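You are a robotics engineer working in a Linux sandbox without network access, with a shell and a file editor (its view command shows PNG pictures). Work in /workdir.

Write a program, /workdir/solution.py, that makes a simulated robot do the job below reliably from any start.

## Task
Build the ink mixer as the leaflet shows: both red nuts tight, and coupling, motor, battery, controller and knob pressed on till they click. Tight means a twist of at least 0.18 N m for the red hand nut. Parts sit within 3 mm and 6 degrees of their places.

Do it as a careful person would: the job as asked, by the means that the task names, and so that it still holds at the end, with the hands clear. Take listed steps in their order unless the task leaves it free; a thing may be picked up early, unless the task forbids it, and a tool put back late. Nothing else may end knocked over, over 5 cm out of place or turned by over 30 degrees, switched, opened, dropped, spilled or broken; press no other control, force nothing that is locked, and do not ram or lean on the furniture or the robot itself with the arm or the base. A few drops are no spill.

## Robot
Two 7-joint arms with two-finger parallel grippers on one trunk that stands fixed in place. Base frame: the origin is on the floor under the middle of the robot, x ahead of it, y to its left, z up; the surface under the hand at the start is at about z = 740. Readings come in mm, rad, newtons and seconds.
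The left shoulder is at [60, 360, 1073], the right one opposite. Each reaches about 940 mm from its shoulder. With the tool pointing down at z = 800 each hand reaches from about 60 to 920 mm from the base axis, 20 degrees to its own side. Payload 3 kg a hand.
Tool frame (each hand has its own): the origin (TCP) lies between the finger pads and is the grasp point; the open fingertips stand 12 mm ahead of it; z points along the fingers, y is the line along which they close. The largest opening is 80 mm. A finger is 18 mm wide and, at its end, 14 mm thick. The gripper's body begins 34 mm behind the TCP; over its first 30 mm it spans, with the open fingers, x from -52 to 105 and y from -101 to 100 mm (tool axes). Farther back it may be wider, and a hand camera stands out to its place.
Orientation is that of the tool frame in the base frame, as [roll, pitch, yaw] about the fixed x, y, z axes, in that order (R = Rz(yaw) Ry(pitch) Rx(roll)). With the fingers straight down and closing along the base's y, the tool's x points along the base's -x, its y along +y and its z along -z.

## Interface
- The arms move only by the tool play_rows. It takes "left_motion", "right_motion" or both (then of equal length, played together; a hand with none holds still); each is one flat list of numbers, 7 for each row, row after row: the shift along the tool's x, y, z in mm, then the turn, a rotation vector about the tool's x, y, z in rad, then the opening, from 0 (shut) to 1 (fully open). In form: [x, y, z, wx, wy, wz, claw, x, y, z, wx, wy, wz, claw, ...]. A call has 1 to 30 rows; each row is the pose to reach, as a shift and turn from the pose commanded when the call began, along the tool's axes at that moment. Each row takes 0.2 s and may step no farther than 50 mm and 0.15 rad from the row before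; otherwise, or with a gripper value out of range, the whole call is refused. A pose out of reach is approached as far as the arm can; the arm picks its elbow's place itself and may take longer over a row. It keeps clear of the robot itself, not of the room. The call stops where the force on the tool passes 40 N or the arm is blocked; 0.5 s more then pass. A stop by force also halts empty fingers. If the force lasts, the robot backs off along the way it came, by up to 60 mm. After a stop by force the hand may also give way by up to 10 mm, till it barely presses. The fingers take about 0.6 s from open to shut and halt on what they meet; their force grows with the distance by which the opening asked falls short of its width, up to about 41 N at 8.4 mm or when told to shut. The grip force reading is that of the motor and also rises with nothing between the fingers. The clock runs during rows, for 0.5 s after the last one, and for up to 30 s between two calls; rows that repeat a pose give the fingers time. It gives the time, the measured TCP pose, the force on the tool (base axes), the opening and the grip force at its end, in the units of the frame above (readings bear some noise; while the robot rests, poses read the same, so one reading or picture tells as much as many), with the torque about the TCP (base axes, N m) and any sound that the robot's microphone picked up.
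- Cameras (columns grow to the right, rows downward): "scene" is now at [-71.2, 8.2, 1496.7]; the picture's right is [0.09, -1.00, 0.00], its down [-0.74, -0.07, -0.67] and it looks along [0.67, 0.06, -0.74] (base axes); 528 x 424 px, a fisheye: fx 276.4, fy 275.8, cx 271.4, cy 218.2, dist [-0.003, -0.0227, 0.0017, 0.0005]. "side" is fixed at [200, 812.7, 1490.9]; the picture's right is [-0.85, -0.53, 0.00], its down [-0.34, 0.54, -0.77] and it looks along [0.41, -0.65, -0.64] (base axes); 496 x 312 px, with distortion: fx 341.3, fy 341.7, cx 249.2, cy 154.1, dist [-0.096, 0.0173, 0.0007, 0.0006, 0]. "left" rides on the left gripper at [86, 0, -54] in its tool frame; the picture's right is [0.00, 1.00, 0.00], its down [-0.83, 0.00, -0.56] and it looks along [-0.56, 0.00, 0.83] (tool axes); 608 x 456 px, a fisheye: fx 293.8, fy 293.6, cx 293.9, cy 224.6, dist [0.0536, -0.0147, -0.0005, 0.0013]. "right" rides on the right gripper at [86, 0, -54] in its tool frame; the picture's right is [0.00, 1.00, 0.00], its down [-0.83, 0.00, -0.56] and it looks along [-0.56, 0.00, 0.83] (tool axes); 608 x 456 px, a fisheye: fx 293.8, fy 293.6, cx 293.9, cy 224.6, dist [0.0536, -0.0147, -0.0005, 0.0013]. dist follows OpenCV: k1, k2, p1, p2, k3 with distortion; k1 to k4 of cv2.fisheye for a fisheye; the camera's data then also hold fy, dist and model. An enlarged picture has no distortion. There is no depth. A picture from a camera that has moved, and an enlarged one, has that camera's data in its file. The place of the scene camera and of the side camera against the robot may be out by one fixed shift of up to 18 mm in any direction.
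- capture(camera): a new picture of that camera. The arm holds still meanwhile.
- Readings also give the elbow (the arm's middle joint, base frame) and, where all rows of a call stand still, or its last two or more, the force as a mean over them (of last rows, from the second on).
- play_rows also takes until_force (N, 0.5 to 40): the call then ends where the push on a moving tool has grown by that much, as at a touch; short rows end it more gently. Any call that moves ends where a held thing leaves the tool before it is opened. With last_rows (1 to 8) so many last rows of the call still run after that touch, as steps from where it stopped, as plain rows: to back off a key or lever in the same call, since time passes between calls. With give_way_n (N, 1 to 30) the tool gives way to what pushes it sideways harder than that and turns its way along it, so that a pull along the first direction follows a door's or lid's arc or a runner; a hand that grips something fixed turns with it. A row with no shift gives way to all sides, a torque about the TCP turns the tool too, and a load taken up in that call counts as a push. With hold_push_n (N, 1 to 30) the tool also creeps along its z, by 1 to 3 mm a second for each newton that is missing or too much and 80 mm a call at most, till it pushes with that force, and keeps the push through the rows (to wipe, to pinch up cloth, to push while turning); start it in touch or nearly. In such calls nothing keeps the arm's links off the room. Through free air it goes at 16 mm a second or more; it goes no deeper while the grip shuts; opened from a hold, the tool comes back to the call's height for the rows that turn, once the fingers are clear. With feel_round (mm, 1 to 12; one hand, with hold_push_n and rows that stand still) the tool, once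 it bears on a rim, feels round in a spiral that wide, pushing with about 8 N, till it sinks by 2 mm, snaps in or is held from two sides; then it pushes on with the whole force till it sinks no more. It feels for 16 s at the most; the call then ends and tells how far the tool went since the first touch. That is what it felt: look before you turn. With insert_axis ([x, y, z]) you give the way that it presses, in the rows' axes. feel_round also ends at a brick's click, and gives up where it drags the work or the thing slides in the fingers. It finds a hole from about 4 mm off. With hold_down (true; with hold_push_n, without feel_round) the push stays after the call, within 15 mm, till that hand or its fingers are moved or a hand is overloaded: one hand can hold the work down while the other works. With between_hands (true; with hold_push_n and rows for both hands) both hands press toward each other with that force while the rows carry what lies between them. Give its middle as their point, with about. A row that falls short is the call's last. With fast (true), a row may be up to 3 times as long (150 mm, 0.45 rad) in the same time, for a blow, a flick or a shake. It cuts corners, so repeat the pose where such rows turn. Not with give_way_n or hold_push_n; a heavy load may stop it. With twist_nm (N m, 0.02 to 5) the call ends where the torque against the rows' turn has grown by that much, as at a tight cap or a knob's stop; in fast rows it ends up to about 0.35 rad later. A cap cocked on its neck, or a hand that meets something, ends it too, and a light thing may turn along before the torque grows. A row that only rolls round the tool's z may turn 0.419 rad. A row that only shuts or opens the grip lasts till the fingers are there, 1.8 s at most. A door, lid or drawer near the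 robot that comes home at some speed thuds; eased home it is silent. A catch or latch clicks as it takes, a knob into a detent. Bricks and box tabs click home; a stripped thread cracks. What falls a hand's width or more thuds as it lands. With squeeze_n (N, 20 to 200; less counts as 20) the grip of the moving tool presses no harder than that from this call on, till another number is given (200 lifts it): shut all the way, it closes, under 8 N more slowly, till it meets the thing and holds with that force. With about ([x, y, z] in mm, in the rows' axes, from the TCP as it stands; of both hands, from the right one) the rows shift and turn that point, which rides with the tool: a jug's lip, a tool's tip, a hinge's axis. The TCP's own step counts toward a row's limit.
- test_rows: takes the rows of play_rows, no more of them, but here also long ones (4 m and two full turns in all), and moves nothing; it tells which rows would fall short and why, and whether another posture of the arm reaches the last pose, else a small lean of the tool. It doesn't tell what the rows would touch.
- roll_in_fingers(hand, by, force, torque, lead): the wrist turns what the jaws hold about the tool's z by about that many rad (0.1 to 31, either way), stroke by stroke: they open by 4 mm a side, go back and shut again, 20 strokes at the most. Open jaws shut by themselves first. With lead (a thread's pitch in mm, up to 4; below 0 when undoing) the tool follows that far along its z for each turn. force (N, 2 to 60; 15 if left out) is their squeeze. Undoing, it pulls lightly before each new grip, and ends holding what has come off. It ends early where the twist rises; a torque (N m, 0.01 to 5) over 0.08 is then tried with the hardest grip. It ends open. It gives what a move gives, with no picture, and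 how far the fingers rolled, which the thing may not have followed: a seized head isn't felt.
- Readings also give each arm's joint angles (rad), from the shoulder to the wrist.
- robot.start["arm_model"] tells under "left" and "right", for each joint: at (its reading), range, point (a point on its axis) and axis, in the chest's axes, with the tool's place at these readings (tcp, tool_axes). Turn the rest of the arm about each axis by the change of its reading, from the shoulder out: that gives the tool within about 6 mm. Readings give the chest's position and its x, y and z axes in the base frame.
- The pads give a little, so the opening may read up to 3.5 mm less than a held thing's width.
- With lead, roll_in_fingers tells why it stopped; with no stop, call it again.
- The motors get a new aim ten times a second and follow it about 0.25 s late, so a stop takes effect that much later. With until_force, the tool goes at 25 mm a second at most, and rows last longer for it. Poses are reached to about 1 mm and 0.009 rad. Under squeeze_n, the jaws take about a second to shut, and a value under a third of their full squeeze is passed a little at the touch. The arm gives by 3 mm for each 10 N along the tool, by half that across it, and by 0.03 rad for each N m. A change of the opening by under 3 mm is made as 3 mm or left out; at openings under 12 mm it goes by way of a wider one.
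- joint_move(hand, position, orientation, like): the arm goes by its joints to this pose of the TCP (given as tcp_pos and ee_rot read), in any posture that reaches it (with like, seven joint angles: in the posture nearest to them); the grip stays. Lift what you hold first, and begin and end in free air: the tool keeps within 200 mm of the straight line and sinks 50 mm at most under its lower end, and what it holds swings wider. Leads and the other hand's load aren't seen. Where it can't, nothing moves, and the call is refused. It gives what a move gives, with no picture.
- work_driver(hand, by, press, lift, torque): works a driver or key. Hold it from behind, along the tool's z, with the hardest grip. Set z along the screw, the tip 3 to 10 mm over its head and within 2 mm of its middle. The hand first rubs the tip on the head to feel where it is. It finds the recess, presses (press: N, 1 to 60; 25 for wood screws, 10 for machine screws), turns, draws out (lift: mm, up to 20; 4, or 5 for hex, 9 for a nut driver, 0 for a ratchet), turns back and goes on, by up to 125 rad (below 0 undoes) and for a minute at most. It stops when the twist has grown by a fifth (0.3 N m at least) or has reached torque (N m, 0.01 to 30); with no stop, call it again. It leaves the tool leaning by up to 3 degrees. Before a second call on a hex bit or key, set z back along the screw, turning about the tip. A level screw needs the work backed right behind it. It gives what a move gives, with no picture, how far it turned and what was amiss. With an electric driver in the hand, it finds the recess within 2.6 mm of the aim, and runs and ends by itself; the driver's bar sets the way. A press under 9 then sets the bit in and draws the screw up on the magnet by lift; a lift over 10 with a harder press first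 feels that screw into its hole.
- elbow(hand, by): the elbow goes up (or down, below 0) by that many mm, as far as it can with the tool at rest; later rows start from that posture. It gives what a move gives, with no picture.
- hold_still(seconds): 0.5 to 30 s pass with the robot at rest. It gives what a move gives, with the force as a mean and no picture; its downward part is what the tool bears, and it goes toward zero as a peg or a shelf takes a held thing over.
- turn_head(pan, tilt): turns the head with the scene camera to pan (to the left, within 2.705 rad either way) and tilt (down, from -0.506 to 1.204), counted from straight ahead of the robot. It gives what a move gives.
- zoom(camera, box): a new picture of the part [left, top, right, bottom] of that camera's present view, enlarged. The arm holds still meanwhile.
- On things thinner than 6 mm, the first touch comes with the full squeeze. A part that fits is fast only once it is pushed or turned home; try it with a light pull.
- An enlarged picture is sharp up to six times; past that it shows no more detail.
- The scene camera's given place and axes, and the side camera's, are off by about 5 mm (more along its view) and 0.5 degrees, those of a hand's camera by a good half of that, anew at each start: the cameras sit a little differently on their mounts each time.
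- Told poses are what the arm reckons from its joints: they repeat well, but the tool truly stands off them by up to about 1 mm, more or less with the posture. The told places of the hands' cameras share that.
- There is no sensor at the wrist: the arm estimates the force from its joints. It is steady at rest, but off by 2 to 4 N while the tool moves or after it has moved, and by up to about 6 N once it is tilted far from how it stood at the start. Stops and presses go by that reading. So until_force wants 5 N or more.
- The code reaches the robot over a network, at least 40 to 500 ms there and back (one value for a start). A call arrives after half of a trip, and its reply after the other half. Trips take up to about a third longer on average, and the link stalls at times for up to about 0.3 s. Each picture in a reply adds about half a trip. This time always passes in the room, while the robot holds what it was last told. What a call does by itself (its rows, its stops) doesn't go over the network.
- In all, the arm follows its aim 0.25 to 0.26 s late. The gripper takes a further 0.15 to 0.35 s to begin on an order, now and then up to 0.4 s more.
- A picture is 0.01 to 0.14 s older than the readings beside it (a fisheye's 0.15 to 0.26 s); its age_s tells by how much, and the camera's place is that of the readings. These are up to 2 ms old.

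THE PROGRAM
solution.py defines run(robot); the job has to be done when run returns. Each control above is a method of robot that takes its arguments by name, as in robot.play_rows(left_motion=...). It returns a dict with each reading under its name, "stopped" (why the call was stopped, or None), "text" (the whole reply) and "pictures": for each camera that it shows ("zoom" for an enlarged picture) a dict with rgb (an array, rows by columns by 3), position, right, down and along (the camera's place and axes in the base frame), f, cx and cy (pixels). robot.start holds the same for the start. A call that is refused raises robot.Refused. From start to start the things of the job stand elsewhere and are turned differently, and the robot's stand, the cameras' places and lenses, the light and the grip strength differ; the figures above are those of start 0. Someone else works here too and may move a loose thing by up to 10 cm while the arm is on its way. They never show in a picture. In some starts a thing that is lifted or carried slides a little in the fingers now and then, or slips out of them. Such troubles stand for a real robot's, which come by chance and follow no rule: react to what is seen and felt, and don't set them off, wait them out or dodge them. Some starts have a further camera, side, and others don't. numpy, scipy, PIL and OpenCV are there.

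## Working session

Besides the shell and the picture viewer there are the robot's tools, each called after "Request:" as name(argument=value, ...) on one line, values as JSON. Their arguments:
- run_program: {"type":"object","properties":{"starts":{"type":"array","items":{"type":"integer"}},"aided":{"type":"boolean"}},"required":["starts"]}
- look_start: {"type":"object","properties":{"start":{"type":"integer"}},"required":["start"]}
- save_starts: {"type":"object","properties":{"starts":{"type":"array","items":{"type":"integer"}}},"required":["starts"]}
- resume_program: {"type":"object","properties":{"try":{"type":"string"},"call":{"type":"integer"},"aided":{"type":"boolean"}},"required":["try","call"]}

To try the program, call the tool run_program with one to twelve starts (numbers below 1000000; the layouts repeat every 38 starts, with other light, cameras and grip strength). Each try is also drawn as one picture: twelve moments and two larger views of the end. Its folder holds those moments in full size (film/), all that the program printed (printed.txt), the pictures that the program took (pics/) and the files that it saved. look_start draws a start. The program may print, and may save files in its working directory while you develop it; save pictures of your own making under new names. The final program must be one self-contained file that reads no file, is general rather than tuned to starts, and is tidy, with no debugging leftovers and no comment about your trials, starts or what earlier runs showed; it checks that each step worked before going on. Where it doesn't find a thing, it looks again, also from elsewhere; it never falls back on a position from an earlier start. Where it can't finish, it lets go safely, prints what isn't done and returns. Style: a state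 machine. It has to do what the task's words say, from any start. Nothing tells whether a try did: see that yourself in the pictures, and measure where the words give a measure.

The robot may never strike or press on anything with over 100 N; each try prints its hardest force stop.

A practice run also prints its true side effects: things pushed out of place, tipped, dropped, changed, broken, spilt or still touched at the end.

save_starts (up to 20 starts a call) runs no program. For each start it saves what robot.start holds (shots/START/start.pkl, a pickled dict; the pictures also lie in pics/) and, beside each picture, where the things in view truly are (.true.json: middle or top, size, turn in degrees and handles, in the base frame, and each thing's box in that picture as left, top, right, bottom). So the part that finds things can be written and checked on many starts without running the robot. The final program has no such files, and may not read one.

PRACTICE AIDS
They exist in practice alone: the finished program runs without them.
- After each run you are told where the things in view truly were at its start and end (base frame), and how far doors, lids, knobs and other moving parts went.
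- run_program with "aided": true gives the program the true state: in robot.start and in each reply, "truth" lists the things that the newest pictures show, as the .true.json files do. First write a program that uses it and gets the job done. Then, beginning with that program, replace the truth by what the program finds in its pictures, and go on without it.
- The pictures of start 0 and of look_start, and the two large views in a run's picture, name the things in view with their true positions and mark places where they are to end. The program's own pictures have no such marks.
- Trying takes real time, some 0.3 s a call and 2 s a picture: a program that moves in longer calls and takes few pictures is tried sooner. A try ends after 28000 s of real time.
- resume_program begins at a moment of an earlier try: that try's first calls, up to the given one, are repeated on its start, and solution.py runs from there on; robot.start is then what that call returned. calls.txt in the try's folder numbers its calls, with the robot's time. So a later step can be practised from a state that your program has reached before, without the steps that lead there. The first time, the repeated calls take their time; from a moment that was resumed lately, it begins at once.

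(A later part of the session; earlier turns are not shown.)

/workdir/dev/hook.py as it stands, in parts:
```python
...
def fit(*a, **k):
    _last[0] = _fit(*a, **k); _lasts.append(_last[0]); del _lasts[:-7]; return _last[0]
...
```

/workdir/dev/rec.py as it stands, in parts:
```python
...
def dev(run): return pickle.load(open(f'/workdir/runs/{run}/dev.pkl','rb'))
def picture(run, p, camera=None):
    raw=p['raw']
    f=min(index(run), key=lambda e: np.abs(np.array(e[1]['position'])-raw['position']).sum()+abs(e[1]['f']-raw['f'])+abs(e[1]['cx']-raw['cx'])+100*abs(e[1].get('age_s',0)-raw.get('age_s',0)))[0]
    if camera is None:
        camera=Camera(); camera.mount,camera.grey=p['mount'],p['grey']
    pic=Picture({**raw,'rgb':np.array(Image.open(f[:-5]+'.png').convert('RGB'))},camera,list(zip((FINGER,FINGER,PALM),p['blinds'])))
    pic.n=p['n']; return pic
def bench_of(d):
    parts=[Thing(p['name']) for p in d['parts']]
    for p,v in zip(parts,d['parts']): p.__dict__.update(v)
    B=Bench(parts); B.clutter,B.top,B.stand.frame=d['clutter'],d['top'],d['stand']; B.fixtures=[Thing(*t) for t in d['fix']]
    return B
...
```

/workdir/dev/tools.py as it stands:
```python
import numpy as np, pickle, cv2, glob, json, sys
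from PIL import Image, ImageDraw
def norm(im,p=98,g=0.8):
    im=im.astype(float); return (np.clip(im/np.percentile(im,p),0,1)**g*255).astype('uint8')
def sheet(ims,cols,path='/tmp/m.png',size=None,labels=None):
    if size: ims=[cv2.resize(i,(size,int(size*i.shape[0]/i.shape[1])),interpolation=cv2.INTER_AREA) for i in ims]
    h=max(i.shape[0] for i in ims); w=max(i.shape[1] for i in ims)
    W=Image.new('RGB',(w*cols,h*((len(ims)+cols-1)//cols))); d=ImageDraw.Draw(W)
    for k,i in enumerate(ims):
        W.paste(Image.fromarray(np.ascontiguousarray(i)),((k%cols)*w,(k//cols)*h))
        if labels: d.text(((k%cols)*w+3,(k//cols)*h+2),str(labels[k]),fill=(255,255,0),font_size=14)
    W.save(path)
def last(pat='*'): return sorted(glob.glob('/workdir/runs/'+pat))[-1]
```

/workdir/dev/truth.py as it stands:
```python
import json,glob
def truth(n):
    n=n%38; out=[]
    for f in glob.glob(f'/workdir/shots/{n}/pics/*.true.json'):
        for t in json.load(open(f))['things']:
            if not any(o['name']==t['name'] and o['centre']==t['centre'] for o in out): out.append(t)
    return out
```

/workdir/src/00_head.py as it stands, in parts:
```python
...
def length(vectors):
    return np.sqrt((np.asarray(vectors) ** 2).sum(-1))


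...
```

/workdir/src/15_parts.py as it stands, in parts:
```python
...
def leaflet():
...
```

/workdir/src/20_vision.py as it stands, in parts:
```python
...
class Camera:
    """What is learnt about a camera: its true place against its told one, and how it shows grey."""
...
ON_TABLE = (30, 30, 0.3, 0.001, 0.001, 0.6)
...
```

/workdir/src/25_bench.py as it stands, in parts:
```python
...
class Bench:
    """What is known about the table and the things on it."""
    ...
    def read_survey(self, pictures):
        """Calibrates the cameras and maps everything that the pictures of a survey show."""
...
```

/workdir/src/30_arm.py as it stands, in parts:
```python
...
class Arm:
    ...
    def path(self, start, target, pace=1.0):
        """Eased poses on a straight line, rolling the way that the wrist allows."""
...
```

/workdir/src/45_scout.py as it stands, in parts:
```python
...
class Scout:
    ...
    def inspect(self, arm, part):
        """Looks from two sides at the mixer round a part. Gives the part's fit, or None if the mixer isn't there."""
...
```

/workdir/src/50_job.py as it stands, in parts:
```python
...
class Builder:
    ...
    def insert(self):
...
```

```bash
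cd /workdir; cat src/40_plan.py src/45_scout.py; cat runs/025_start81/log.txt; ls runs/025_start81/pics; ls -la runs/025_start8[1478] runs/025_start9[24]
```

```text
# ------------------------------------------------------------------ planning

PICK_GAP, RELEASE_GAP = 9.0, 5.0
RING, HOOK = np.array([HUB, 0, 28.0]), 14.0


def tilt_of(tools):
    """How far tools point from straight down, in degrees."""
    return np.degrees(np.arccos(np.clip(-tools[..., 2, 2], -1, 1)))


def tilt_cost(tools):
    return np.where(tilt_of(tools) < 66, (tilt_of(tools) / 25) ** 2, np.inf)


class Hold:
    """Tool poses in a part's frame that differ only by a turn about its axis, and their costs."""

    def __init__(self, grip, turns, grasps, costs):
        self.grip, self.turns, self.grasps, self.costs = grip, turns, grasps, costs


class Move:
    """A way to bring a part to a goal: the arm, the tool's pose in the part's frame and the grip."""

    def __init__(self, arm, grasp, grip, goal):
        self.arm, self.grasp, self.grip, self.goal = arm, grasp, grip, goal


class Planner:
    """Chooses grasps, free spots and viewpoints that the arms can reach and that touch nothing."""

    def __init__(self, bench, arms):
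        self.bench, self.arms, self.failed = bench, arms, []

    def holds(self, part, pitches, goal_lean):
        """The ways to hold a part as it lies, first those that are cheap there and at the goal."""
        holds = []
        for grip in GRIPS[part.name]:
            turns = grip.turns
            if len(turns) > 2 and abs(part.frame[2, 2]) < 0.995:
                turns = heading(np.cross(UP @ part.frame[:3, :3], UP)) + np.radians(np.arange(0, 360, 15))
            spins = np.array([shift(*grip.at) @ turn("z", angle) for angle in turns])
            low, high = grip.z
            line = np.outer(np.arange(low + 0.5, high), UP)
            for pitch in np.radians(pitches):
                for height in np.r_[np.arange(high + 6, high - 12, -2), np.arange(high - 16, low - 8, -5)]:
                    for back in (0, 3, 6, 9) if abs(np.sin(pitch)) > 0.3 else (0,):
                        grasp = tool_at((0, 0, height), 0, pitch) @ shift(z=-back)
                        x, _, z = local(grasp, line).T
                        bite = ((np.abs(x) < 8.5) & (z > -6) & (z < 12)).sum()
                        if bite < 6:
                            continue
                        tools = part.frame @ spins @ grasp
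                        askew = np.abs(tools[:, 2, 1])
                        costs = (0.3 * (min(len(line), 16) - min(bite, 16)) + 0.12 * back + tilt_cost(tools)
                                 + length((tools[:, :3, 3] - part.middle)[:, :2]) / 30
                                 + np.where(askew < 0.4, 10 * askew ** 2, np.inf))
                        if np.isfinite(costs.min()):
                            holds.append(Hold(grip, turns, spins @ grasp, costs))
        return sorted(holds, key=lambda hold: hold.costs.min() + ((tilt_of(hold.grasps[0]) - goal_lean) / 30) ** 2)

    def crowding(self, tools, costs, opening, reliefs):
        """Adds a cost for how near the hand comes to things and to poses that failed; infinite where it would touch."""
        costs, points = costs.copy(), hand_skin(min(opening, WIDE))
        for failed in self.failed:
            change = inverse(failed) @ tools
            costs += 8 * np.exp(-(length(change[:, :3, 3]) / 60) ** 2 - (length(vector_of(change)) / 0.6) ** 2)
        for relief, cost in zip(reliefs, (np.inf, 1.5, 0.7)):
            some = np.isfinite(costs)
            if some.any():
                costs[some] += np.where(relief.room(tools[some], points) < 1.5, cost, 0)
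        return costs

    def pair(self, part, pitches, ends_for, goal_lean=0):
        """The cheapest move found. ends_for gives a hold's tool poses at the goal, with a cost for each grasp."""
        around = self.bench.relief(part)
        there = around.grown(2), around.grown(6), around.grown(12)
        here = self.bench.relief().grown(2), *there[1:]
        moves = []
        for hold in self.holds(part, pitches, goal_lean):
            if len(moves) >= 10 or any(total < hold.costs.min() + 1 for total, _ in moves):
                break
            ends, links = ends_for(hold)
            if not len(ends):
                continue
            tools = part.frame @ hold.grasps
            picks = self.crowding(tools, hold.costs, hold.grip.width + 2 * PICK_GAP, here)
            wanted = np.where(np.isfinite((picks[:, None] + links).min(0)), tilt_cost(ends), np.inf)
            puts = self.crowding(ends, wanted, hold.grip.width + 2 * RELEASE_GAP, there)
            for arm in self.arms if np.isfinite(puts.min()) else ():
                totals = arm.burden(tools, picks, here[0])[:, None] + links
                totals += arm.burden(ends, np.where(np.isfinite(totals.min(0)), puts, np.inf), there[0], 30)
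                a, b = np.unravel_index(totals.argmin(), totals.shape)
                if np.isfinite(totals[a, b]):
                    moves.append((totals[a, b], Move(arm, hold.grasps[a], hold.grip, ends[b] @ inverse(hold.grasps[a]))))
        return min(moves, key=lambda each: each[0], default=(0, None))[1]

    def allows(self, arm, tool, part, opening):
        """Whether an arm reaches a tool pose with the hand touching nothing but a part."""
        relief = self.bench.relief(part)
        return relief.room(tool[None], hand_skin(opening))[0] > -1 and np.isfinite(arm.burden(tool[None], np.zeros(1), relief)[0])

    def to_seat(self, step, seat):
        """A move that takes a step's part straight to its seat, or None."""
        part = step.part

        def ends_for(hold):
            ends = shift(z=step.drop) @ seat @ hold.grasps
            roll = wrap(heading(ends[:, :3, 0]) - heading((part.frame @ hold.grasps)[:, :3, 0])[:, None])
            same = np.abs(wrap(hold.turns - hold.turns[:, None], part.kind.period)) < 0.01 if part.kind.period > 3 else True
            return ends, np.where(same, 0.1 * np.abs(roll), np.inf)

        if lean(part.frame) > (0.15 if step.finish == "screw" else 0.6):
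            return None
        return self.pair(part, (0,) if step.finish == "screw" else (0, -8, 8, -15, 15, -22, 22, -30, 30), ends_for)

    def to_free_spot(self, part, seat, shun=None):
        """A move that stands a part up within reach of its seat, or None.

        It may be let go leaning, best where it doesn't fall back against the palm.
        One that is upside down is first laid down; one that lies badly is first laid elsewhere.
        """
        spots, prices = self.free_spots(part, seat, shun)
        now, shares = lean(part.frame), np.linspace(0, 1, 4)

        def ends_for(hold):
            grasp = hold.grasps[hold.costs.argmin()]
            hand = place(grasp, hand_skin(hold.grip.width))
            for share, angle in zip(shares, leans):
                frame = min((pose(rotation=rotation_of(a * grasp[:3, 1])) for a in (angle, -angle)), key=lambda f: tilt_of(f @ grasp))
                foot = min(place(frame, part.shape.points), key=lambda point: point[2])
                if tilt_of(frame @ grasp) < 66 and place(frame, hand)[:, 2].min() > foot[2] + 1.5:
                    goals = spots @ shift(*-place(frame, part.shape.centre)[:2], -foot[2]) @ frame
                    outward = unit((goals[:, :3, 3] - self.nearest(goals[0, :3, 3]).shoulder) * (1, 1, 0))
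                    costs = prices + 4 * share ** 2 + 4 * (angle > 1) * np.abs(dot(goals[:, :3, 2], outward))
                    if angle < 1 and part.shape.distance(local(upright(frame, foot), place(frame @ grasp, HAND_SKIN))).min() < 4:
                        costs += 3
                    return goals @ grasp, np.tile(costs, (len(hold.turns), 1))
            return [], None

        tries = [np.radians(90 + 28 * shares) if now > 2.2 else part.kind.righting * shares]
        if 0.6 < now <= 2.2:
            tries += [np.pi - tries[0]] * part.kind.reversible + [[now]]
        for leans in tries if len(spots) else ():
            move = self.pair(part, range(-180, 180, 6) if now > 0.6 else range(-36, 37, 6), ends_for, np.degrees(leans[0]))
            if move:
                return move
        return None

    def press_point(self, part):
        """An arm and its tool pose, if there is one, with the fingertips on a part's top."""
        tools = np.array([tool_at(part.middle, yaw) for yaw in np.radians(range(0, 360, 10))])
        tools[:, 2, 3] -= self.bench.relief().room(tools, hand_skin(HOOK))
        around = self.bench.relief(part)
        costs = self.crowding(shift(z=-4) @ tools, np.zeros(len(tools)), HOOK, [around.grown(margin) for margin in (0, 4, 8)])
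        costs = np.array([arm.burden(tools, costs, around) for arm in self.arms])
        side, best = np.unravel_index(costs.argmin(), costs.shape)
        return self.arms[side], tools[best] if np.isfinite(costs.min()) else None

    def nearest(self, point):
        return min(self.arms, key=lambda arm: arm.span(point))

    def hook(self):
        """An arm and its tool pose, if there is one, with the fingers in the stand's ring."""
        ring, relief = place(self.bench.stand.frame, RING), self.bench.relief()
        tools = np.array([tool_at(ring, yaw, pitch) for yaw in np.radians(range(0, 360, 5)) for pitch in np.radians(range(-15, 16, 5))])
        costs = self.crowding(tools, tilt_cost(tools), HOOK, [Relief(relief.grown(margin).heights - 10) for margin in (2, 8, 13)])
        arm = self.nearest(ring)
        costs = arm.burden(tools, costs, relief)
        return arm, tools[costs.argmin()] if np.isfinite(costs.min()) else None

    def stand_route(self, tool, *without):
        """The shifts, step by step, that slide the hooked stand within reach of both arms, and how bad its place then is."""
        stand = self.bench.stand
        relief = self.bench.relief(stand, *without)
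        offsets = np.moveaxis(np.mgrid[-340:41:10, -250:251:10, :1][..., 0], 0, -1).astype(float)
        bare = (relief.heights < TABLE + 2) & self.bench.top
        room = Relief(Relief.CELL * cv2.distanceTransform(bare.astype(np.uint8), cv2.DIST_L2, 3))
        room = room.at(offsets[:, :, None] + stand.points[stand.shape.points[:, 2] < 1]).min(-1)
        steps = np.where(length(offsets) < 1, 0, np.inf).astype(np.float32)
        hand = relief.grown(10).room(np.array([pose(each) @ tool for each in offsets.reshape(-1, 3)]), hand_skin(WIDE))
        free = (room >= min(14, room[steps == 0][0] - 1)) & (hand.reshape(room.shape) > 5) | (steps == 0)
        for _ in range(45):
            steps = np.where(free, np.minimum(steps, cv2.erode(steps, np.ones((3, 3), np.uint8)) + 1), np.inf).astype(np.float32)
        ends = stand.middle + offsets
        spans = np.array([arm.span(ends) for arm in self.arms])
        costs = (steps / 15 + np.maximum(530 - ends[..., 0], 0) / 25
                 + np.maximum(spans - 680, 0).sum(0) / 25 + np.maximum(spans.min(0) - 640, 0) / 5)
        for part in self.bench.loose(*without):
            costs += np.maximum(190 - length((ends - part.middle)[..., :2]), 0) ** 2 / 1500
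        route = [np.unravel_index(costs.argmin(), costs.shape)]
        while steps[route[-1]]:
            before = (steps == steps[route[-1]] - 1) & (length(offsets - offsets[route[-1]]) < 15)
            route.append(np.unravel_index(np.where(before, length(offsets), np.inf).argmin(), costs.shape))
        return np.array([offsets[cell] for cell in route[::-1]]), costs.min()

    def lane(self, tool):
        """The points that the stand would pass over if no loose part lay in its way, and what that would gain."""
        shifts, cost = self.stand_route(tool, *self.bench.loose())
        return (self.bench.stand.points[::4] + shifts[:, None]).reshape(-1, 3), self.stand_route(tool)[1] - cost

    def free_spots(self, part, seat, shun):
        """Level places with room round them and away from the points to shun, at several yaws, and their costs."""
        relief = self.bench.relief(part)
        step = cv2.morphologyEx(relief.heights, cv2.MORPH_GRADIENT, np.ones((3, 3), np.uint8)) > 3
        even, room = (Relief(Relief.CELL * cv2.distanceTransform((free & self.bench.top).astype(np.uint8), cv2.DIST_L2, 3))
                      for free in (~step & (relief.heights < BOARD + 2), relief.heights < BOARD + 2))
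        spots = Relief.grid(20).reshape(-1, 3)
        spots[:, 2] = relief.at(spots)
        reach = length(part.shape.points[:, :2] - part.shape.centre[:2]).max()
        fitters = [arm for arm in self.arms if arm.span(seat[:3, 3]) < 720] or [self.nearest(seat[:3, 3])]
        spans = np.min([arm.span(spots) for arm in fitters], 0)
        costs = (length(spots - part.middle) / 400 + np.abs(spans - 540) / 150
                 + np.maximum(reach + 100 - room.at(spots), 0) / 25)
        costs[(even.at(spots) < reach + 14) | (spans > 740) | (length(spots - part.middle) < 50)] = np.inf
        if shun is not None:
            costs[gaps(spots, shun) < 100 + reach] = np.inf
        frames, prices = [], []
        while len(frames) < 96 and np.isfinite(costs.min()):
            spot = spots[costs.argmin()]
            frames += [pose(spot) @ turn("z", yaw) for yaw in np.radians(range(0, 360, 30))]
            prices += [costs.min()] * 12
            costs[length(spots - spot) < 70] = np.inf
        return np.array(frames), np.array(prices)

    def viewpoint(self, arm, point, points, earlier, distance, without=()):
        """A tool pose from which some points are well seen, from another side than in earlier pictures."""
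        tools = np.array([arm.viewpoint(point, distance + more, yaw, pitch) for more in (0, 35, 75, 130)
                          for pitch in (-0.15, 0.15) for yaw in np.radians(range(0, 360, 20))])
        eyes = (tools @ arm.eye)[:, :3, 3]
        sights = unit(eyes - point)
        costs = length(eyes - point) / 60 + sights[:, 2] + length(tools[:, :3, 3] - arm.tool[:3, 3]) / 400
        for picture in earlier:
            costs += 4 * np.exp(-(length(sights - unit(picture.eye - point)) / 0.7) ** 2)
        relief = self.bench.relief()
        costs = self.crowding(shift(z=-10) @ tools, costs, WIDE, [relief.grown(12)])
        some = points[::1 + len(points) // 40]
        for shape, frame in self.bench.others(*without):
            if length(place(frame, shape.centre) - point) < shape.radius + 150:
                costs += [4 * shape.hides(local(frame, some), local(frame, eye), -1).mean() for eye in eyes]
        costs = arm.burden(tools, costs, relief)
        return tools[costs.argmin()] if np.isfinite(costs.min()) else None


# ------------------------------------------------------------------ looking

class Scout:
    """Takes the hand cameras round the bench, one arm at a time, and notes what they show."""

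    VIEWS = dict(left=((550, 400, 0), (600, 580, -90), (720, 620, -90), (800, 550, -135), (700, 300, -90), (750, 150, 45)),
                 right=((550, -150, 0), (600, -300, 90), (720, -300, 90), (800, -300, -45), (650, -50, -90), (650, 100, 135)))

    def __init__(self, bench, planner):
        self.bench, self.planner, self.arms = bench, planner, planner.arms

    def park(self, arm):
        home = tool_at((540, 580 * arm.out, 1060))
        if arm.misses(home) > 20:
            arm.travel(home, self.bench.relief())
        if arm.twisted and arm.misses(home) < 80:
            arm.untwist()

    def call_up(self, arm):
        """Gives an arm the table to itself."""
        for each in self.arms:
            if each is not arm or each.twisted:
                self.park(each)

    def survey(self, aside=(0, 0)):
        """Wide pictures of the whole table."""
        pictures = []
        for arm in self.arms:
            self.call_up(arm)
            arm.opening = WIDE
            for x, y, yaw in self.VIEWS[arm.side]:
                arm.travel(tool_at((x + aside[0], y + aside[1], TABLE + 240), np.radians(yaw), 0.25), self.bench.relief())
                pictures.append(arm.look())
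        return pictures

    def visit(self, arm, thing, earlier, distance):
        """Brings a camera to a new side of a thing."""
        self.call_up(arm)
        view = self.planner.viewpoint(arm, thing.middle, thing.points, earlier, distance, (thing,))
        if view is None:
            return False
        if not arm.travel(view, self.bench.relief(), opening=WIDE):
            self.planner.failed.append(view)
        return arm.misses(view) < 40

    def tour(self, arm, thing, count, distance, margin=None):
        """Pictures of a thing from several sides: enlarged with a margin, or wide without one."""
        pictures = []
        for _ in range(count + 1):
            if len(pictures) < count and self.visit(arm, thing, pictures, distance):
                pictures.append(arm.look() if margin is None else arm.zoom(thing.points, margin))
        return pictures

    def look_round(self, thing):
        """Wide pictures of the place round where a thing was."""
        return self.tour(self.planner.nearest(thing.middle), thing, 4, 240)

    def tune_cameras(self):
        """Calibrates each camera closely on the stand. Tells whether it was where it was thought to be."""
        stand = self.bench.stand
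        return any([self.bench.tune([stand.frame], self.tour(arm, stand, 3, 170, 0), (5, 3, 1.5, 1, 0.7)) for arm in self.arms[::-1]])

    def find_mixer(self):
        return self.bench.find_mixer(self.look_round(self.bench.stand)) or self.bench.find_mixer(self.survey())

    def locate(self, part):
        """Looks closely at a loose part till it is clear how it lies. Tells whether it is there."""
        arm, pictures, best = self.planner.nearest(part.middle), [], Fit(None)
        for _ in range(4):
            if self.visit(arm, part, pictures, 110 + part.shape.radius):
                pictures.append(arm.zoom(part.points, 22))
            if len(pictures) > 1:
                best, rival = self.bench.recognise(part, pictures)
                if best.score < 0.24:
                    part.not_at.append(part.middle)
                    return False
                part.frame = best.frame
                if best.score > 0.36 and best.evidence - rival.evidence > 8 + 0.15 * best.evidence:
                    break
        if best.score > 0.33:
            part.not_at = []
        return best.score > 0.33

    def inspect(self, arm, part):
        """Looks from two sides at the mixer round a part. Gives the part's fit, or None if the mixer isn't there."""
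        pictures = self.tour(arm, part, 2, 120 + part.shape.radius, 40)
        if not self.bench.track_mixer(pictures, [(part.shape, part.frame)] * (not part.fitted)):
            return None
        others, reaches = self.bench.others(part), (4, 2, 1.2, 0.7)
        straight = appraise(part.kind, upright(part.frame, part.middle), pictures, others, reaches=reaches, freedom=FLAT)
        free = max((appraise(part.kind, shift(z=height) @ part.frame, pictures, others, reaches=reaches) for height in (0, 5, 10)),
                   key=lambda each: each.evidence)
        return free if free.evidence > straight.evidence + 4 + 0.03 * straight.extent else straight
[0] t0 survey 
     tune [3, 5, 7, 9, 11, 13, 16, 18, 20, 22, 24, 27] True sh0.52 d[688.3, 46.4, 740.0]
000_left.json
000_left.png
000_right.json
000_right.png
000_scene.json
000_scene.png
000_side.json
000_side.png
004_left.json
004_left.png
006_left.json
006_left.png
009_left.json
009_left.png
011_left.json
011_left.png
014_left.json
014_left.png
017_left.json
017_left.png
021_right.json
021_right.png
023_right.json
023_right.png
026_right.json
026_right.png
029_right.json
029_right.png
031_right.json
031_right.png
035_right.json
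035_right.png
runs/025_start81:
total 132
drwxr-xr-x  4 agent agent   4096 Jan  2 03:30 .
drwxr-xr-x 56 agent agent   4096 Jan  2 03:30 ..
drwxr-xr-x  2 agent agent   4096 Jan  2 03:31 .link
-rw-r--r--  1 agent agent    104 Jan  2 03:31 log.txt
drwxr-xr-x  2 agent agent   4096 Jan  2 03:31 pics
-rw-r--r--  1 agent agent      0 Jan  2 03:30 printed.txt
-rw-r--r--  1 agent agent 111712 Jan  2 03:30 solution.py

runs/025_start84:
total 132
drwxr-xr-x  4 agent agent   4096 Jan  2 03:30 .
drwxr-xr-x 56 agent agent   4096 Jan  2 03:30 ..
drwxr-xr-x  2 agent agent   4096 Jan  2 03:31 .link
-rw-r--r--  1 agent agent    105 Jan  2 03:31 log.txt
drwxr-xr-x  2 agent agent   4096 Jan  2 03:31 pics
-rw-r--r--  1 agent agent      0 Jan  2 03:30 printed.txt
-rw-r--r--  1 agent agent 111712 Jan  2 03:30 solution.py

runs/025_start87:
total 132
drwxr-xr-x  4 agent agent   4096 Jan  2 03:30 .
drwxr-xr-x 56 agent agent   4096 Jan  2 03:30 ..
drwxr-xr-x  2 agent agent   4096 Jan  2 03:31 .link
-rw-r--r--  1 agent agent    104 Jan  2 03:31 log.txt
drwxr-xr-x  2 agent agent   4096 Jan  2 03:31 pics
-rw-r--r--  1 agent agent      0 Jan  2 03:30 printed.txt
-rw-r--r--  1 agent agent 111712 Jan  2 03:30 solution.py

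runs/025_start88:
total 132
drwxr-xr-x  4 agent agent   4096 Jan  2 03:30 .
drwxr-xr-x 56 agent agent   4096 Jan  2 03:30 ..
drwxr-xr-x  2 agent agent   4096 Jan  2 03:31 .link
-rw-r--r--  1 agent agent    104 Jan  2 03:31 log.txt
drwxr-xr-x  2 agent agent   4096 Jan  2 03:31 pics
-rw-r--r--  1 agent agent      0 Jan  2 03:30 printed.txt
-rw-r--r--  1 agent agent 111712 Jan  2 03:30 solution.py

runs/025_start92:
total 132
drwxr-xr-x  4 agent agent   4096 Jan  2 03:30 .
drwxr-xr-x 56 agent agent   4096 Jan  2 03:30 ..
drwxr-xr-x  2 agent agent   4096 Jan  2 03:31 .link
-rw-r--r--  1 agent agent    103 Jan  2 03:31 log.txt
drwxr-xr-x  2 agent agent   4096 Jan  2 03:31 pics
-rw-r--r--  1 agent agent      0 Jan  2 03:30 printed.txt
-rw-r--r--  1 agent agent 111712 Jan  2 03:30 solution.py

runs/025_start94:
total 132
drwxr-xr-x  4 agent agent   4096 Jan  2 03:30 .
drwxr-xr-x 56 agent agent   4096 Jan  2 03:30 ..
drwxr-xr-x  2 agent agent   4096 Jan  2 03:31 .link
-rw-r--r--  1 agent agent    104 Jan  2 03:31 log.txt
drwxr-xr-x  2 agent agent   4096 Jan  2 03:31 pics
-rw-r--r--  1 agent agent      0 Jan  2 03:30 printed.txt
-rw-r--r--  1 agent agent 111712 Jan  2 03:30 solution.py
```

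```bash
cd /workdir/dev; cat viz.py | head -30; cat > mem1.py <<'E'
from rec import *
import resource,time
def rss(): return resource.getrusage(resource.RUSAGE_SELF).ru_maxrss//1024
run=sys.argv[1]
d=dev(run); print('loaded',rss())
r=[r for r in d['recs'] if r['what']=='read_survey'][0]
cams={}
pics=[]
for i,q in enumerate(r['pics']):
    c=cams.setdefault(i//6,Camera()); pics.append(picture(run,q,c))
B=Bench([s.part for s in leaflet()]); print('pics',rss())
for name in('find_mixer','map_clutter','find_boards','find_parts'):
    def w(name):
        f=getattr(Bench,name)
        def g(*a,**k):
            t=time.time(); x=f(*a,**k); print(name,rss(),'%.1fs'%(time.time()-t)); return x
        setattr(Bench,name,g)
    w(name)
B.read_survey(pics)
print(fit(B.group,B.stand.frame,pics,(1.5,),ON_TABLE).share)
print([(k,v.nbytes>>20) for k,v in pics[0].votes.items()],[(k,2*v[0].nbytes>>20) for k,v in pics[0].levels.items()])
E
python3 mem1.py 025_start83
```

```text
import sys; sys.path.insert(0,'/workdir/dev')
from tools import *
def load(*names):
    g={}
    for f in sorted(glob.glob('/workdir/src/*.py')):
        if not names or any(f.split('/')[-1].startswith(n) for n in names):
            exec(compile(open(f).read(),f,'exec'),g)
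    return g
G=load(); globals().update({k:v for k,v in G.items() if not k.startswith('__')})
def draw(pic,items,size=None,crop=None,others=(),gain=True):
    im=norm(pic.rgb,99.5,.75) if gain else pic.rgb.copy()
    k=1;o=np.zeros(2)
    if crop is not None:
        P,half=crop; c=pic.pixels(np.asarray(P,float)); h=half*pic.scale(P); k=(size or 400)/(2*h); o=c-h
        im=cv2.warpAffine(pic.rgb,np.array([[k,0,-k*o[0]],[0,k,-k*o[1]]]),(size or 400,size or 400),flags=cv2.INTER_CUBIC)
        im=norm(np.maximum(im,1),99.5,.75)
    im=np.ascontiguousarray(im)
    for sh,fr in items:
        p,a,c=sh.edges(local(fr,pic.eye)); p=place(fr,p); s=pic.shows(p,others)
        for u,cc in zip((pic.pixels(p)[s]-o)*k,c[s]):
            cv2.circle(im,(int(u[0]*16),int(u[1]*16)),20,(255,0,255) if cc else (0,255,255),-1,cv2.LINE_AA,4)
    return im
KIND={'stand':'stand','beaker':'beaker','paddle':'paddle','lid':'lid','tube':'spacer','bridge':'bridge','bush':'bush','nut':'nut','coupling':'coupling','motor':'motor','pack':'battery','controller':'controller','knob':'knob'}
def kind(t): return KIND.get(t['name'].split()[-1])
def true_frame(t,sh):
    R=turn('z',np.radians(t['yaw']))
    return shift(*t['centre'])@R@shift(*-sh.centre)
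from truth import truth
def survey(run):
    out=pickle.load(open(run+'/out.pkl','rb')); M={'left':Camera(),'right':Camera()}; P=[]
loaded 95
pics 110
find_mixer 353 2.1s
map_clutter 359 0.4s
find_boards 444 3.7s
find_parts 541 33.6s
0.7189565931613349
[(4, 3), (2, 3)] [(1.4142135623730951, 6), (1.0, 6)]
```

```bash
cd /workdir/runs; for d in 025_*; do echo $d; ls -l --time-style=full-iso $d/pics | awk '{print $7,$9}' | grep png | sort | sed -n '1p;5p;16p;17p;18p;19p' | cut -c1-8,19- | tr '\n' ' '; echo; ls -la --time-style=full-iso $d/log.txt $d/.link 2>/dev/null| awk '{print $5,$7,$9}' | tr '\n' ' '; echo; done; uptime; ls -l --time-style=full-iso 024_start42/pics | awk '{print $7,$9}' | grep png | sort | sed -n '1p;5p;16p;17p;18p;19p'
```

```text
025_start81
00:00:00 000_left.png 00:00:00 004_left.png 00:00:00 035_right.png 
104 03:31:04.805383337 025_start81/log.txt          4096 03:31:01.704516282 . 4096 03:30:18.861381399 .. 3202 00:00:00.000000000 answer0 1887 00:00:00.000000000 answer1 1887 00:00:00.000000000 answer10 86 00:00:00.000000000 answer11 1883 00:00:00.000000000 answer12 86 00:00:00.000000000 answer13 1907 00:00:00.000000000 answer14 1883 00:00:00.000000000 answer15 88 00:00:00.000000000 answer16 1893 00:00:00.000000000 answer17 88 00:00:00.000000000 answer18 1891 00:00:00.000000000 answer19 1889 00:00:00.000000000 answer2 88 00:00:00.000000000 answer20 1889 00:00:00.000000000 answer21 88 00:00:00.000000000 answer22 1881 00:00:00.000000000 answer23 88 00:00:00.000000000 answer24 1725 00:00:00.000000000 answer25 1877 00:00:00.000000000 answer26 88 00:00:00.000000000 answer27 86 00:00:00.000000000 answer3 1895 00:00:00.000000000 answer4 86 00:00:00.000000000 answer5 1887 00:00:00.000000000 answer6 86 00:00:00.000000000 answer7 1885 00:00:00.000000000 answer8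 86 00:00:00.000000000 answer9 1664 03:30:18.954410684 call1 1620 03:30:31.816552934 call10 62 03:30:33.570189338 call11 3276 03:30:34.730811618 call12 62 03:30:37.789754716 call13 2395 03:30:38.748243572 call14 2291 03:30:41.080492410 call15 63 03:30:43.105891139 call16 2389 03:30:44.269929381 call17 63 03:30:46.530986639 call18 1143 03:30:47.290388572 call19 1667 03:30:20.687708244 call2 63 03:30:48.402787937 call20 3299 03:30:49.401766442 call21 63 03:30:52.447392650 call22 1715 03:30:53.320776205 call23 63 03:30:55.108307694 call24 3916 03:30:55.975633364 call25 1254 03:30:59.463399399 call26 63 03:31:00.974281029 call27 62 03:30:22.444222870 call3 2372 03:30:23.575667810 call4 62 03:30:25.830548722 call5 1110 03:30:26.681381729 call6 62 03:30:27.944034544 call7 1448 03:30:29.180299698 call8 62 03:30:30.797652925 call9 5 03:30:18.179774690 pid 0 03:30:18.773381395 up 
025_start83
00:00:00 000_left.png 00:00:00 004_left.png 00:00:00 035_right.png 00:00:00 041_zoom.png 00:00:00 052_zoom.png 00:00:00 055_zoom.png 
21973 04:12:17.425941714 025_start83/log.txt 
025_start84
00:00:00 000_left.png 00:00:00 004_left.png 00:00:00 035_right.png 
105 03:31:31.177384449 025_start84/log.txt          4096 03:31:19.737383967 . 4096 03:30:35.861382116 .. 3224 00:00:00.000000000 answer0 1887 00:00:00.000000000 answer1 1885 00:00:00.000000000 answer10 86 00:00:00.000000000 answer11 1897 00:00:00.000000000 answer12 86 00:00:00.000000000 answer13 1909 00:00:00.000000000 answer14 1885 00:00:00.000000000 answer15 88 00:00:00.000000000 answer16 1879 00:00:00.000000000 answer17 88 00:00:00.000000000 answer18 1887 00:00:00.000000000 answer19 1883 00:00:00.000000000 answer2 88 00:00:00.000000000 answer20 1883 00:00:00.000000000 answer21 88 00:00:00.000000000 answer22 1875 00:00:00.000000000 answer23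 88 00:00:00.000000000 answer24 1759 00:00:00.000000000 answer25 1883 00:00:00.000000000 answer26 88 00:00:00.000000000 answer27 86 00:00:00.000000000 answer3 1897 00:00:00.000000000 answer4 86 00:00:00.000000000 answer5 1899 00:00:00.000000000 answer6 86 00:00:00.000000000 answer7 1885 00:00:00.000000000 answer8 86 00:00:00.000000000 answer9 2177 03:30:35.909220211 call1 1631 03:30:48.510470644 call10 62 03:30:50.290239757 call11 3275 03:30:51.389910434 call12 62 03:30:54.385227696 call13 2376 03:30:55.446360175 call14 2285 03:30:57.835035664 call15 63 03:31:00.059193585 call16 2409 03:31:01.184265209 call17 63 03:31:03.621383287 call18 1107 03:31:04.405383320 call19 988 03:30:37.955793445 call2 63 03:31:05.721383375 call20 3333 03:31:06.857383423 call21 63 03:31:09.957383554 call22 1728 03:31:11.008512846 call23 63 03:31:12.867115486 call24 3901 03:31:13.813383717 call25 1251 03:31:17.311681925 call26 63 03:31:18.941383933 call27 62 03:30:39.115393835 call3 2388 03:30:40.323129808 call4 62 03:30:42.608568493 call5 1096 03:30:43.586615263 call6 62 03:30:44.963959698 call7 1500 03:30:45.915798309 call8 62 03:30:47.606755118 call9 5 03:30:35.423034494 pid 0 03:30:35.817382114 up 
025_start87
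00:00:00 000_left.png 00:00:00 004_left.png 00:00:00 035_right.png 
104 03:31:07.377383445 025_start87/log.txt          4096 03:31:03.137422776 . 4096 03:30:19.057381407 .. 3204 00:00:00.000000000 answer0 1877 00:00:00.000000000 answer1 1891 00:00:00.000000000 answer10 86 00:00:00.000000000 answer11 1887 00:00:00.000000000 answer12 86 00:00:00.000000000 answer13 1895 00:00:00.000000000 answer14 1887 00:00:00.000000000 answer15 88 00:00:00.000000000 answer16 1903 00:00:00.000000000 answer17 88 00:00:00.000000000 answer18 1897 00:00:00.000000000 answer19 1897 00:00:00.000000000 answer2 88 00:00:00.000000000 answer20 1893 00:00:00.000000000 answer21 88 00:00:00.000000000 answer22 1895 00:00:00.000000000 answer23 88 00:00:00.000000000 answer24 1755 00:00:00.000000000 answer25 1891 00:00:00.000000000 answer26 88 00:00:00.000000000 answer27 86 00:00:00.000000000 answer3 1889 00:00:00.000000000 answer4 86 00:00:00.000000000 answer5 1893 00:00:00.000000000 answer6 86 00:00:00.000000000 answer7 1899 00:00:00.000000000 answer8 86 00:00:00.000000000 answer9 1680 03:30:19.098666677 call1 1628 03:30:31.868816941 call10 62 03:30:33.677111755 call11 3281 03:30:34.901735721 call12 62 03:30:37.973410258 call13 2377 03:30:38.908269036 call14 2271 03:30:41.393382349 call15 63 03:30:43.513086250 call16 2369 03:30:44.686049379 call17 63 03:30:46.930434444 call18 1106 03:30:47.709127171 call19 1334 03:30:20.805650538 call2 63 03:30:49.179823423 call20 3329 03:30:50.069404759 call21 63 03:30:53.080600713 call22 1759 03:30:53.997437959 call23 63 03:30:55.885787710 call24 3917 03:30:56.727243162 call25 1252 03:31:00.451551665 call26 63 03:31:02.253633404 call27 62 03:30:22.222626642 call3 2359 03:30:23.334157377 call4 62 03:30:25.725365497 call5 1084 03:30:26.617726566 call6 62 03:30:27.898350741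 call7 1471 03:30:29.197268541 call8 62 03:30:30.821275702 call9 5 03:30:18.452800906 pid 0 03:30:18.997381405 up 
025_start88
00:00:00 000_left.png 00:00:00 004_left.png 00:00:00 035_right.png 
104 03:31:11.957383638 025_start88/log.txt          4096 03:31:04.905523001 . 4096 03:30:18.981381404 .. 3230 00:00:00.000000000 answer0 1887 00:00:00.000000000 answer1 1889 00:00:00.000000000 answer10 86 00:00:00.000000000 answer11 1899 00:00:00.000000000 answer12 86 00:00:00.000000000 answer13 1907 00:00:00.000000000 answer14 1893 00:00:00.000000000 answer15 88 00:00:00.000000000 answer16 1901 00:00:00.000000000 answer17 88 00:00:00.000000000 answer18 1891 00:00:00.000000000 answer19 1893 00:00:00.000000000 answer2 88 00:00:00.000000000 answer20 1887 00:00:00.000000000 answer21 88 00:00:00.000000000 answer22 1883 00:00:00.000000000 answer23 88 00:00:00.000000000 answer24 1753 00:00:00.000000000 answer25 1893 00:00:00.000000000 answer26 88 00:00:00.000000000 answer27 86 00:00:00.000000000 answer3 1895 00:00:00.000000000 answer4 86 00:00:00.000000000 answer5 1899 00:00:00.000000000 answer6 86 00:00:00.000000000 answer7 1903 00:00:00.000000000 answer8 86 00:00:00.000000000 answer9 1773 03:30:19.034305421 call1 1612 03:30:32.610052382 call10 62 03:30:34.451462829 call11 3244 03:30:35.700333382 call12 62 03:30:39.018964646 call13 2379 03:30:39.972336967 call14 2274 03:30:42.319971517 call15 63 03:30:44.498518475 call16 2403 03:30:45.488379223 call17 63 03:30:48.203007715 call18 1143 03:30:49.058945747 call19 1511 03:30:20.894907952 call2 63 03:30:50.419713460 call20 3322 03:30:51.505382776 call21 63 03:30:54.806604498 call22 1717 03:30:56.034335776 call23 63 03:30:57.947913145 call24 3913 03:30:58.733285956 call25 1250 03:31:02.410480316 call26 63 03:31:04.118510008 call27 62 03:30:22.514649711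 call3 2393 03:30:23.735951914 call4 62 03:30:26.140810324 call5 1112 03:30:27.073381745 call6 62 03:30:28.442326371 call7 1455 03:30:29.710901208 call8 62 03:30:31.604260542 call9 5 03:30:18.264408131 pid 0 03:30:18.901381401 up 
025_start91
00:00:00 000_left.png 00:00:00 004_left.png 00:00:00 035_right.png 00:00:00 041_zoom.png 00:00:00 051_zoom.png 00:00:00 054_zoom.png 
29165 04:15:55.425154639 025_start91/log.txt 
025_start92
00:00:00 000_left.png 00:00:00 004_left.png 00:00:00 035_right.png 
103 03:31:08.125383477 025_start92/log.txt          4096 03:31:03.129859541 . 4096 03:30:19.045381407 .. 3227 00:00:00.000000000 answer0 1891 00:00:00.000000000 answer1 1885 00:00:00.000000000 answer10 86 00:00:00.000000000 answer11 1893 00:00:00.000000000 answer12 86 00:00:00.000000000 answer13 1911 00:00:00.000000000 answer14 1881 00:00:00.000000000 answer15 88 00:00:00.000000000 answer16 1883 00:00:00.000000000 answer17 88 00:00:00.000000000 answer18 1893 00:00:00.000000000 answer19 1891 00:00:00.000000000 answer2 88 00:00:00.000000000 answer20 1891 00:00:00.000000000 answer21 88 00:00:00.000000000 answer22 1889 00:00:00.000000000 answer23 88 00:00:00.000000000 answer24 1735 00:00:00.000000000 answer25 1887 00:00:00.000000000 answer26 88 00:00:00.000000000 answer27 86 00:00:00.000000000 answer3 1873 00:00:00.000000000 answer4 86 00:00:00.000000000 answer5 1887 00:00:00.000000000 answer6 86 00:00:00.000000000 answer7 1891 00:00:00.000000000 answer8 86 00:00:00.000000000 answer9 1853 03:30:19.092781303 call1 1655 03:30:32.137780234 call10 62 03:30:33.925134212 call11 3273 03:30:35.222332260 call12 62 03:30:38.236456956 call13 2399 03:30:39.150274369 call14 2309 03:30:41.466219526 call15 63 03:30:43.608442348 call16 2411 03:30:44.695339926 call17 63 03:30:46.984842853 call18 1156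 03:30:47.705711499 call19 1617 03:30:20.878317820 call2 63 03:30:48.904563116 call20 3311 03:30:49.917477621 call21 63 03:30:53.155516367 call22 1708 03:30:54.060899364 call23 63 03:30:55.810949066 call24 3933 03:30:56.589382990 call25 1259 03:31:00.549673586 call26 63 03:31:02.270979587 call27 62 03:30:22.483512159 call3 2409 03:30:23.766280776 call4 62 03:30:26.162701550 call5 1116 03:30:27.079737056 call6 62 03:30:28.320476693 call7 1488 03:30:29.590594902 call8 62 03:30:31.174538935 call9 5 03:30:18.346788280 pid 0 03:30:18.988456699 up 
025_start94
00:00:00 000_left.png 00:00:00 004_left.png 00:00:00 035_right.png 
104 03:31:31.173384449 025_start94/log.txt          4096 03:31:19.809383970 . 4096 03:30:36.413382139 .. 3204 00:00:00.000000000 answer0 1887 00:00:00.000000000 answer1 1889 00:00:00.000000000 answer10 86 00:00:00.000000000 answer11 1885 00:00:00.000000000 answer12 86 00:00:00.000000000 answer13 1911 00:00:00.000000000 answer14 1891 00:00:00.000000000 answer15 88 00:00:00.000000000 answer16 1899 00:00:00.000000000 answer17 88 00:00:00.000000000 answer18 1889 00:00:00.000000000 answer19 1879 00:00:00.000000000 answer2 88 00:00:00.000000000 answer20 1899 00:00:00.000000000 answer21 88 00:00:00.000000000 answer22 1885 00:00:00.000000000 answer23 88 00:00:00.000000000 answer24 1761 00:00:00.000000000 answer25 1891 00:00:00.000000000 answer26 88 00:00:00.000000000 answer27 86 00:00:00.000000000 answer3 1895 00:00:00.000000000 answer4 86 00:00:00.000000000 answer5 1885 00:00:00.000000000 answer6 86 00:00:00.000000000 answer7 1885 00:00:00.000000000 answer8 86 00:00:00.000000000 answer9 2108 03:30:36.460578376 call1 1622 03:30:49.244087649 call10 62 03:30:50.883994162 call11 3275 03:30:51.920341343 call12 62 03:30:54.796524931 call13 2392 03:30:56.036713428 call14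 2325 03:30:58.395426995 call15 63 03:31:00.567892049 call16 2428 03:31:01.676530042 call17 63 03:31:04.337383317 call18 1148 03:31:05.057383347 call19 1651 03:30:38.471559964 call2 63 03:31:06.315004379 call20 3382 03:31:07.198131411 call21 63 03:31:10.473383576 call22 1710 03:31:11.496589655 call23 63 03:31:13.361990910 call24 3968 03:31:14.198695428 call25 1248 03:31:17.522211735 call26 63 03:31:19.114267254 call27 62 03:30:40.186407881 call3 2374 03:30:41.277382344 call4 62 03:30:43.452509477 call5 1104 03:30:44.464089530 call6 62 03:30:45.863963371 call7 1512 03:30:46.853751059 call8 62 03:30:48.408276501 call9 5 03:30:36.045657169 pid 0 03:30:36.373382138 up 
 04:21:08 up  8:01,  0 users,  load average: 0.35, 0.14, 0.92
00:00:00.000000000 000_left.png
00:00:00.000000000 004_left.png
00:00:00.000000000 035_right.png
00:00:00.000000000 041_zoom.png
00:00:00.000000000 046_zoom.png
00:00:00.000000000 050_zoom.png
```

```bash
cd /workdir/dev; cat > prof2.py <<'E'
from rec import *
import cProfile,pstats
run=sys.argv[1]
d=dev(run)
r=[r for r in d['recs'] if r['what']=='read_survey'][0]
cams={}
pics=[picture(run,q,cams.setdefault(i//6,Camera())) for i,q in enumerate(r['pics'])]
B=Bench([s.part for s in leaflet()])
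cProfile.run('B.read_survey(pics)','/tmp/p.out')
pstats.Stats('/tmp/p.out').sort_stats('cumtime').print_stats(38)
E
python3 prof2.py 025_start83 | cut -c1-150; nproc; python3 -c "
import cv2,numpy;print(cv2.getNumThreads(),numpy.__version__,cv2.__version__)"; env | grep -i thread
```

```text
Sat Jan  2 04:22:04 2027    /tmp/p.out

         6984255 function calls (6981287 primitive calls) in 44.329 seconds

   Ordered by: cumulative time
   List reduced from 361 to 38 due to restriction <38>

   ncalls  tottime  percall  cumtime  percall filename:lineno(function)
        1    0.000    0.000   44.329   44.329 {built-in method builtins.exec}
        1    0.000    0.000   44.329   44.329 <string>:1(<module>)
        1    0.045    0.045   44.329   44.329 /workdir/src/25_bench.py:112(read_survey)
        1    0.003    0.003   37.301   37.301 /workdir/src/25_bench.py:180(find_parts)
       14    0.136    0.010   33.874    2.420 /workdir/src/20_vision.py:290(search)
      168    8.240    0.049   33.653    0.200 /workdir/src/20_vision.py:249(poll)
    28198    8.168    0.000   11.411    0.000 /workdir/src/20_vision.py:39(pixels)
      188    0.011    0.000    6.905    0.037 /workdir/src/20_vision.py:318(appraise)
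      190    0.043    0.000    6.570    0.035 /workdir/src/20_vision.py:206(fit)
       60    0.004    0.000    6.491    0.108 /workdir/src/20_vision.py:333(identify)
   326446    6.384    0.000    6.384    0.000 {method 'reduce' of 'numpy.ufunc' objects}
   257468    0.107    0.000    5.982    0.000 {method 'sum' of 'numpy.ndarray' objects}
     3708    0.116    0.000    5.584    0.002 /workdir/src/20_vision.py:140(__init__)
     4154    0.009    0.000    5.215    0.001 /workdir/src/20_vision.py:215(<genexpr>)
     6878    5.093    0.001    5.093    0.001 {method 'take' of 'numpy.ndarray' objects}
     7908    0.814    0.000    4.657    0.001 /workdir/src/10_shapes.py:170(edges)
        1    0.000    0.000    4.068    4.068 /workdir/src/25_bench.py:169(find_boards)
     1401    1.075    0.001    3.673    0.003 /workdir/src/20_vision.py:102(likeness)
   138698    0.783    0.000    2.926    0.000 /workdir/src/00_head.py:71(dot)
       14    0.067    0.005    2.775    0.198 /workdir/src/10_shapes.py:154(sketches)
    17537    0.063    0.000    2.764    0.000 /workdir/src/10_shapes.py:167(hides)
    42990    1.634    0.000    2.576    0.000 /workdir/src/10_shapes.py:95(hides)
        1    0.000    0.000    2.373    2.373 /workdir/src/25_bench.py:125(find_mixer)
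    92342    0.311    0.000    2.239    0.000 /workdir/src/00_head.py:63(length)
       12    0.021    0.002    2.194    0.183 /workdir/src/20_vision.py:280(tinted_spots)
     5076    0.159    0.000    2.024    0.000 /workdir/src/20_vision.py:62(shows)
    51612    1.734    0.000    1.734    0.000 /workdir/src/00_head.py:58(local)
     2970    0.382    0.000    1.609    0.001 /workdir/src/20_vision.py:151(search)
    28210    0.364    0.000    1.541    0.000 /workdir/src/20_vision.py:34(bend)
      576    0.318    0.001    1.116    0.002 /workdir/src/20_vision.py:193(settle)
    21759    0.278    0.000    0.742    0.000 /workdir/src/20_vision.py:169(match)
      151    0.183    0.001    0.733    0.005 /workdir/src/20_vision.py:116(edge_votes)


2
2 2.3.5 4.12.0
```

```bash
cd /workdir/dev; cat ed.py; cat > surv_all.py <<'E'
"""Re-reads recorded surveys and compares with where the parts were later located."""
from rec import *
import time,resource
for run in sys.argv[1:]:
    d=dev(run)
    r=[r for r in d['recs'] if r['what']=='read_survey'][0]
    cams={}
    pics=[picture(run,q,cams.setdefault(i//6,Camera())) for i,q in enumerate(r['pics'])]
    B=Bench([s.part for s in leaflet()]); t=time.process_time(); ok=B.read_survey(pics); t=time.process_time()-t
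    A=bench_of(r['after']); out=[]
    for p in B.parts:
        c=[q for q in A.parts if q.name==p.name and q.frame is not None]
        if p.frame is None: out.append(p.name+'?'+('' if c else '(too)'))
        elif not c: out.append(p.name+' new')
        else:
            e=min(length(q.middle-p.middle) for q in c)
            if e>4: out.append('%s %.0f'%(p.name,e))
    print(run,ok,'%.0fs'%t,resource.getrusage(resource.RUSAGE_SELF).ru_maxrss//1024,'MB stand %.1f'%length(A.stand.middle-B.stand.middle),'sh %.2f'%fit(B.group,B.stand.frame,pics,(1.5,),ON_TABLE).share,len(B.fixtures),out,flush=True)
    del pics,B,A,d
E
python3 - <<'E'
import sys; sys.path.insert(0,'/workdir/dev')
from ed import *
import inspect
print(inspect.getsource(sub))
E
```

```text
def sub(p,a,b):
    p='/workdir/'+p; s=open(p).read(); assert s.count(a)==1,(p,a[:80],s.count(a)); open(p,'w').write(s.replace(a,b))
def between(p,a,b,new):
    p='/workdir/'+p; s=open(p).read(); assert s.count(a)==1,(p,a,s.count(a)); i=s.index(a); j=s.index(b,i+1) if b else len(s); open(p,'w').write(s[:i]+new+s[j:])
def sub(p,a,b):
    p='/workdir/'+p; s=open(p).read(); assert s.count(a)==1,(p,a[:80],s.count(a)); open(p,'w').write(s.replace(a,b))
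```

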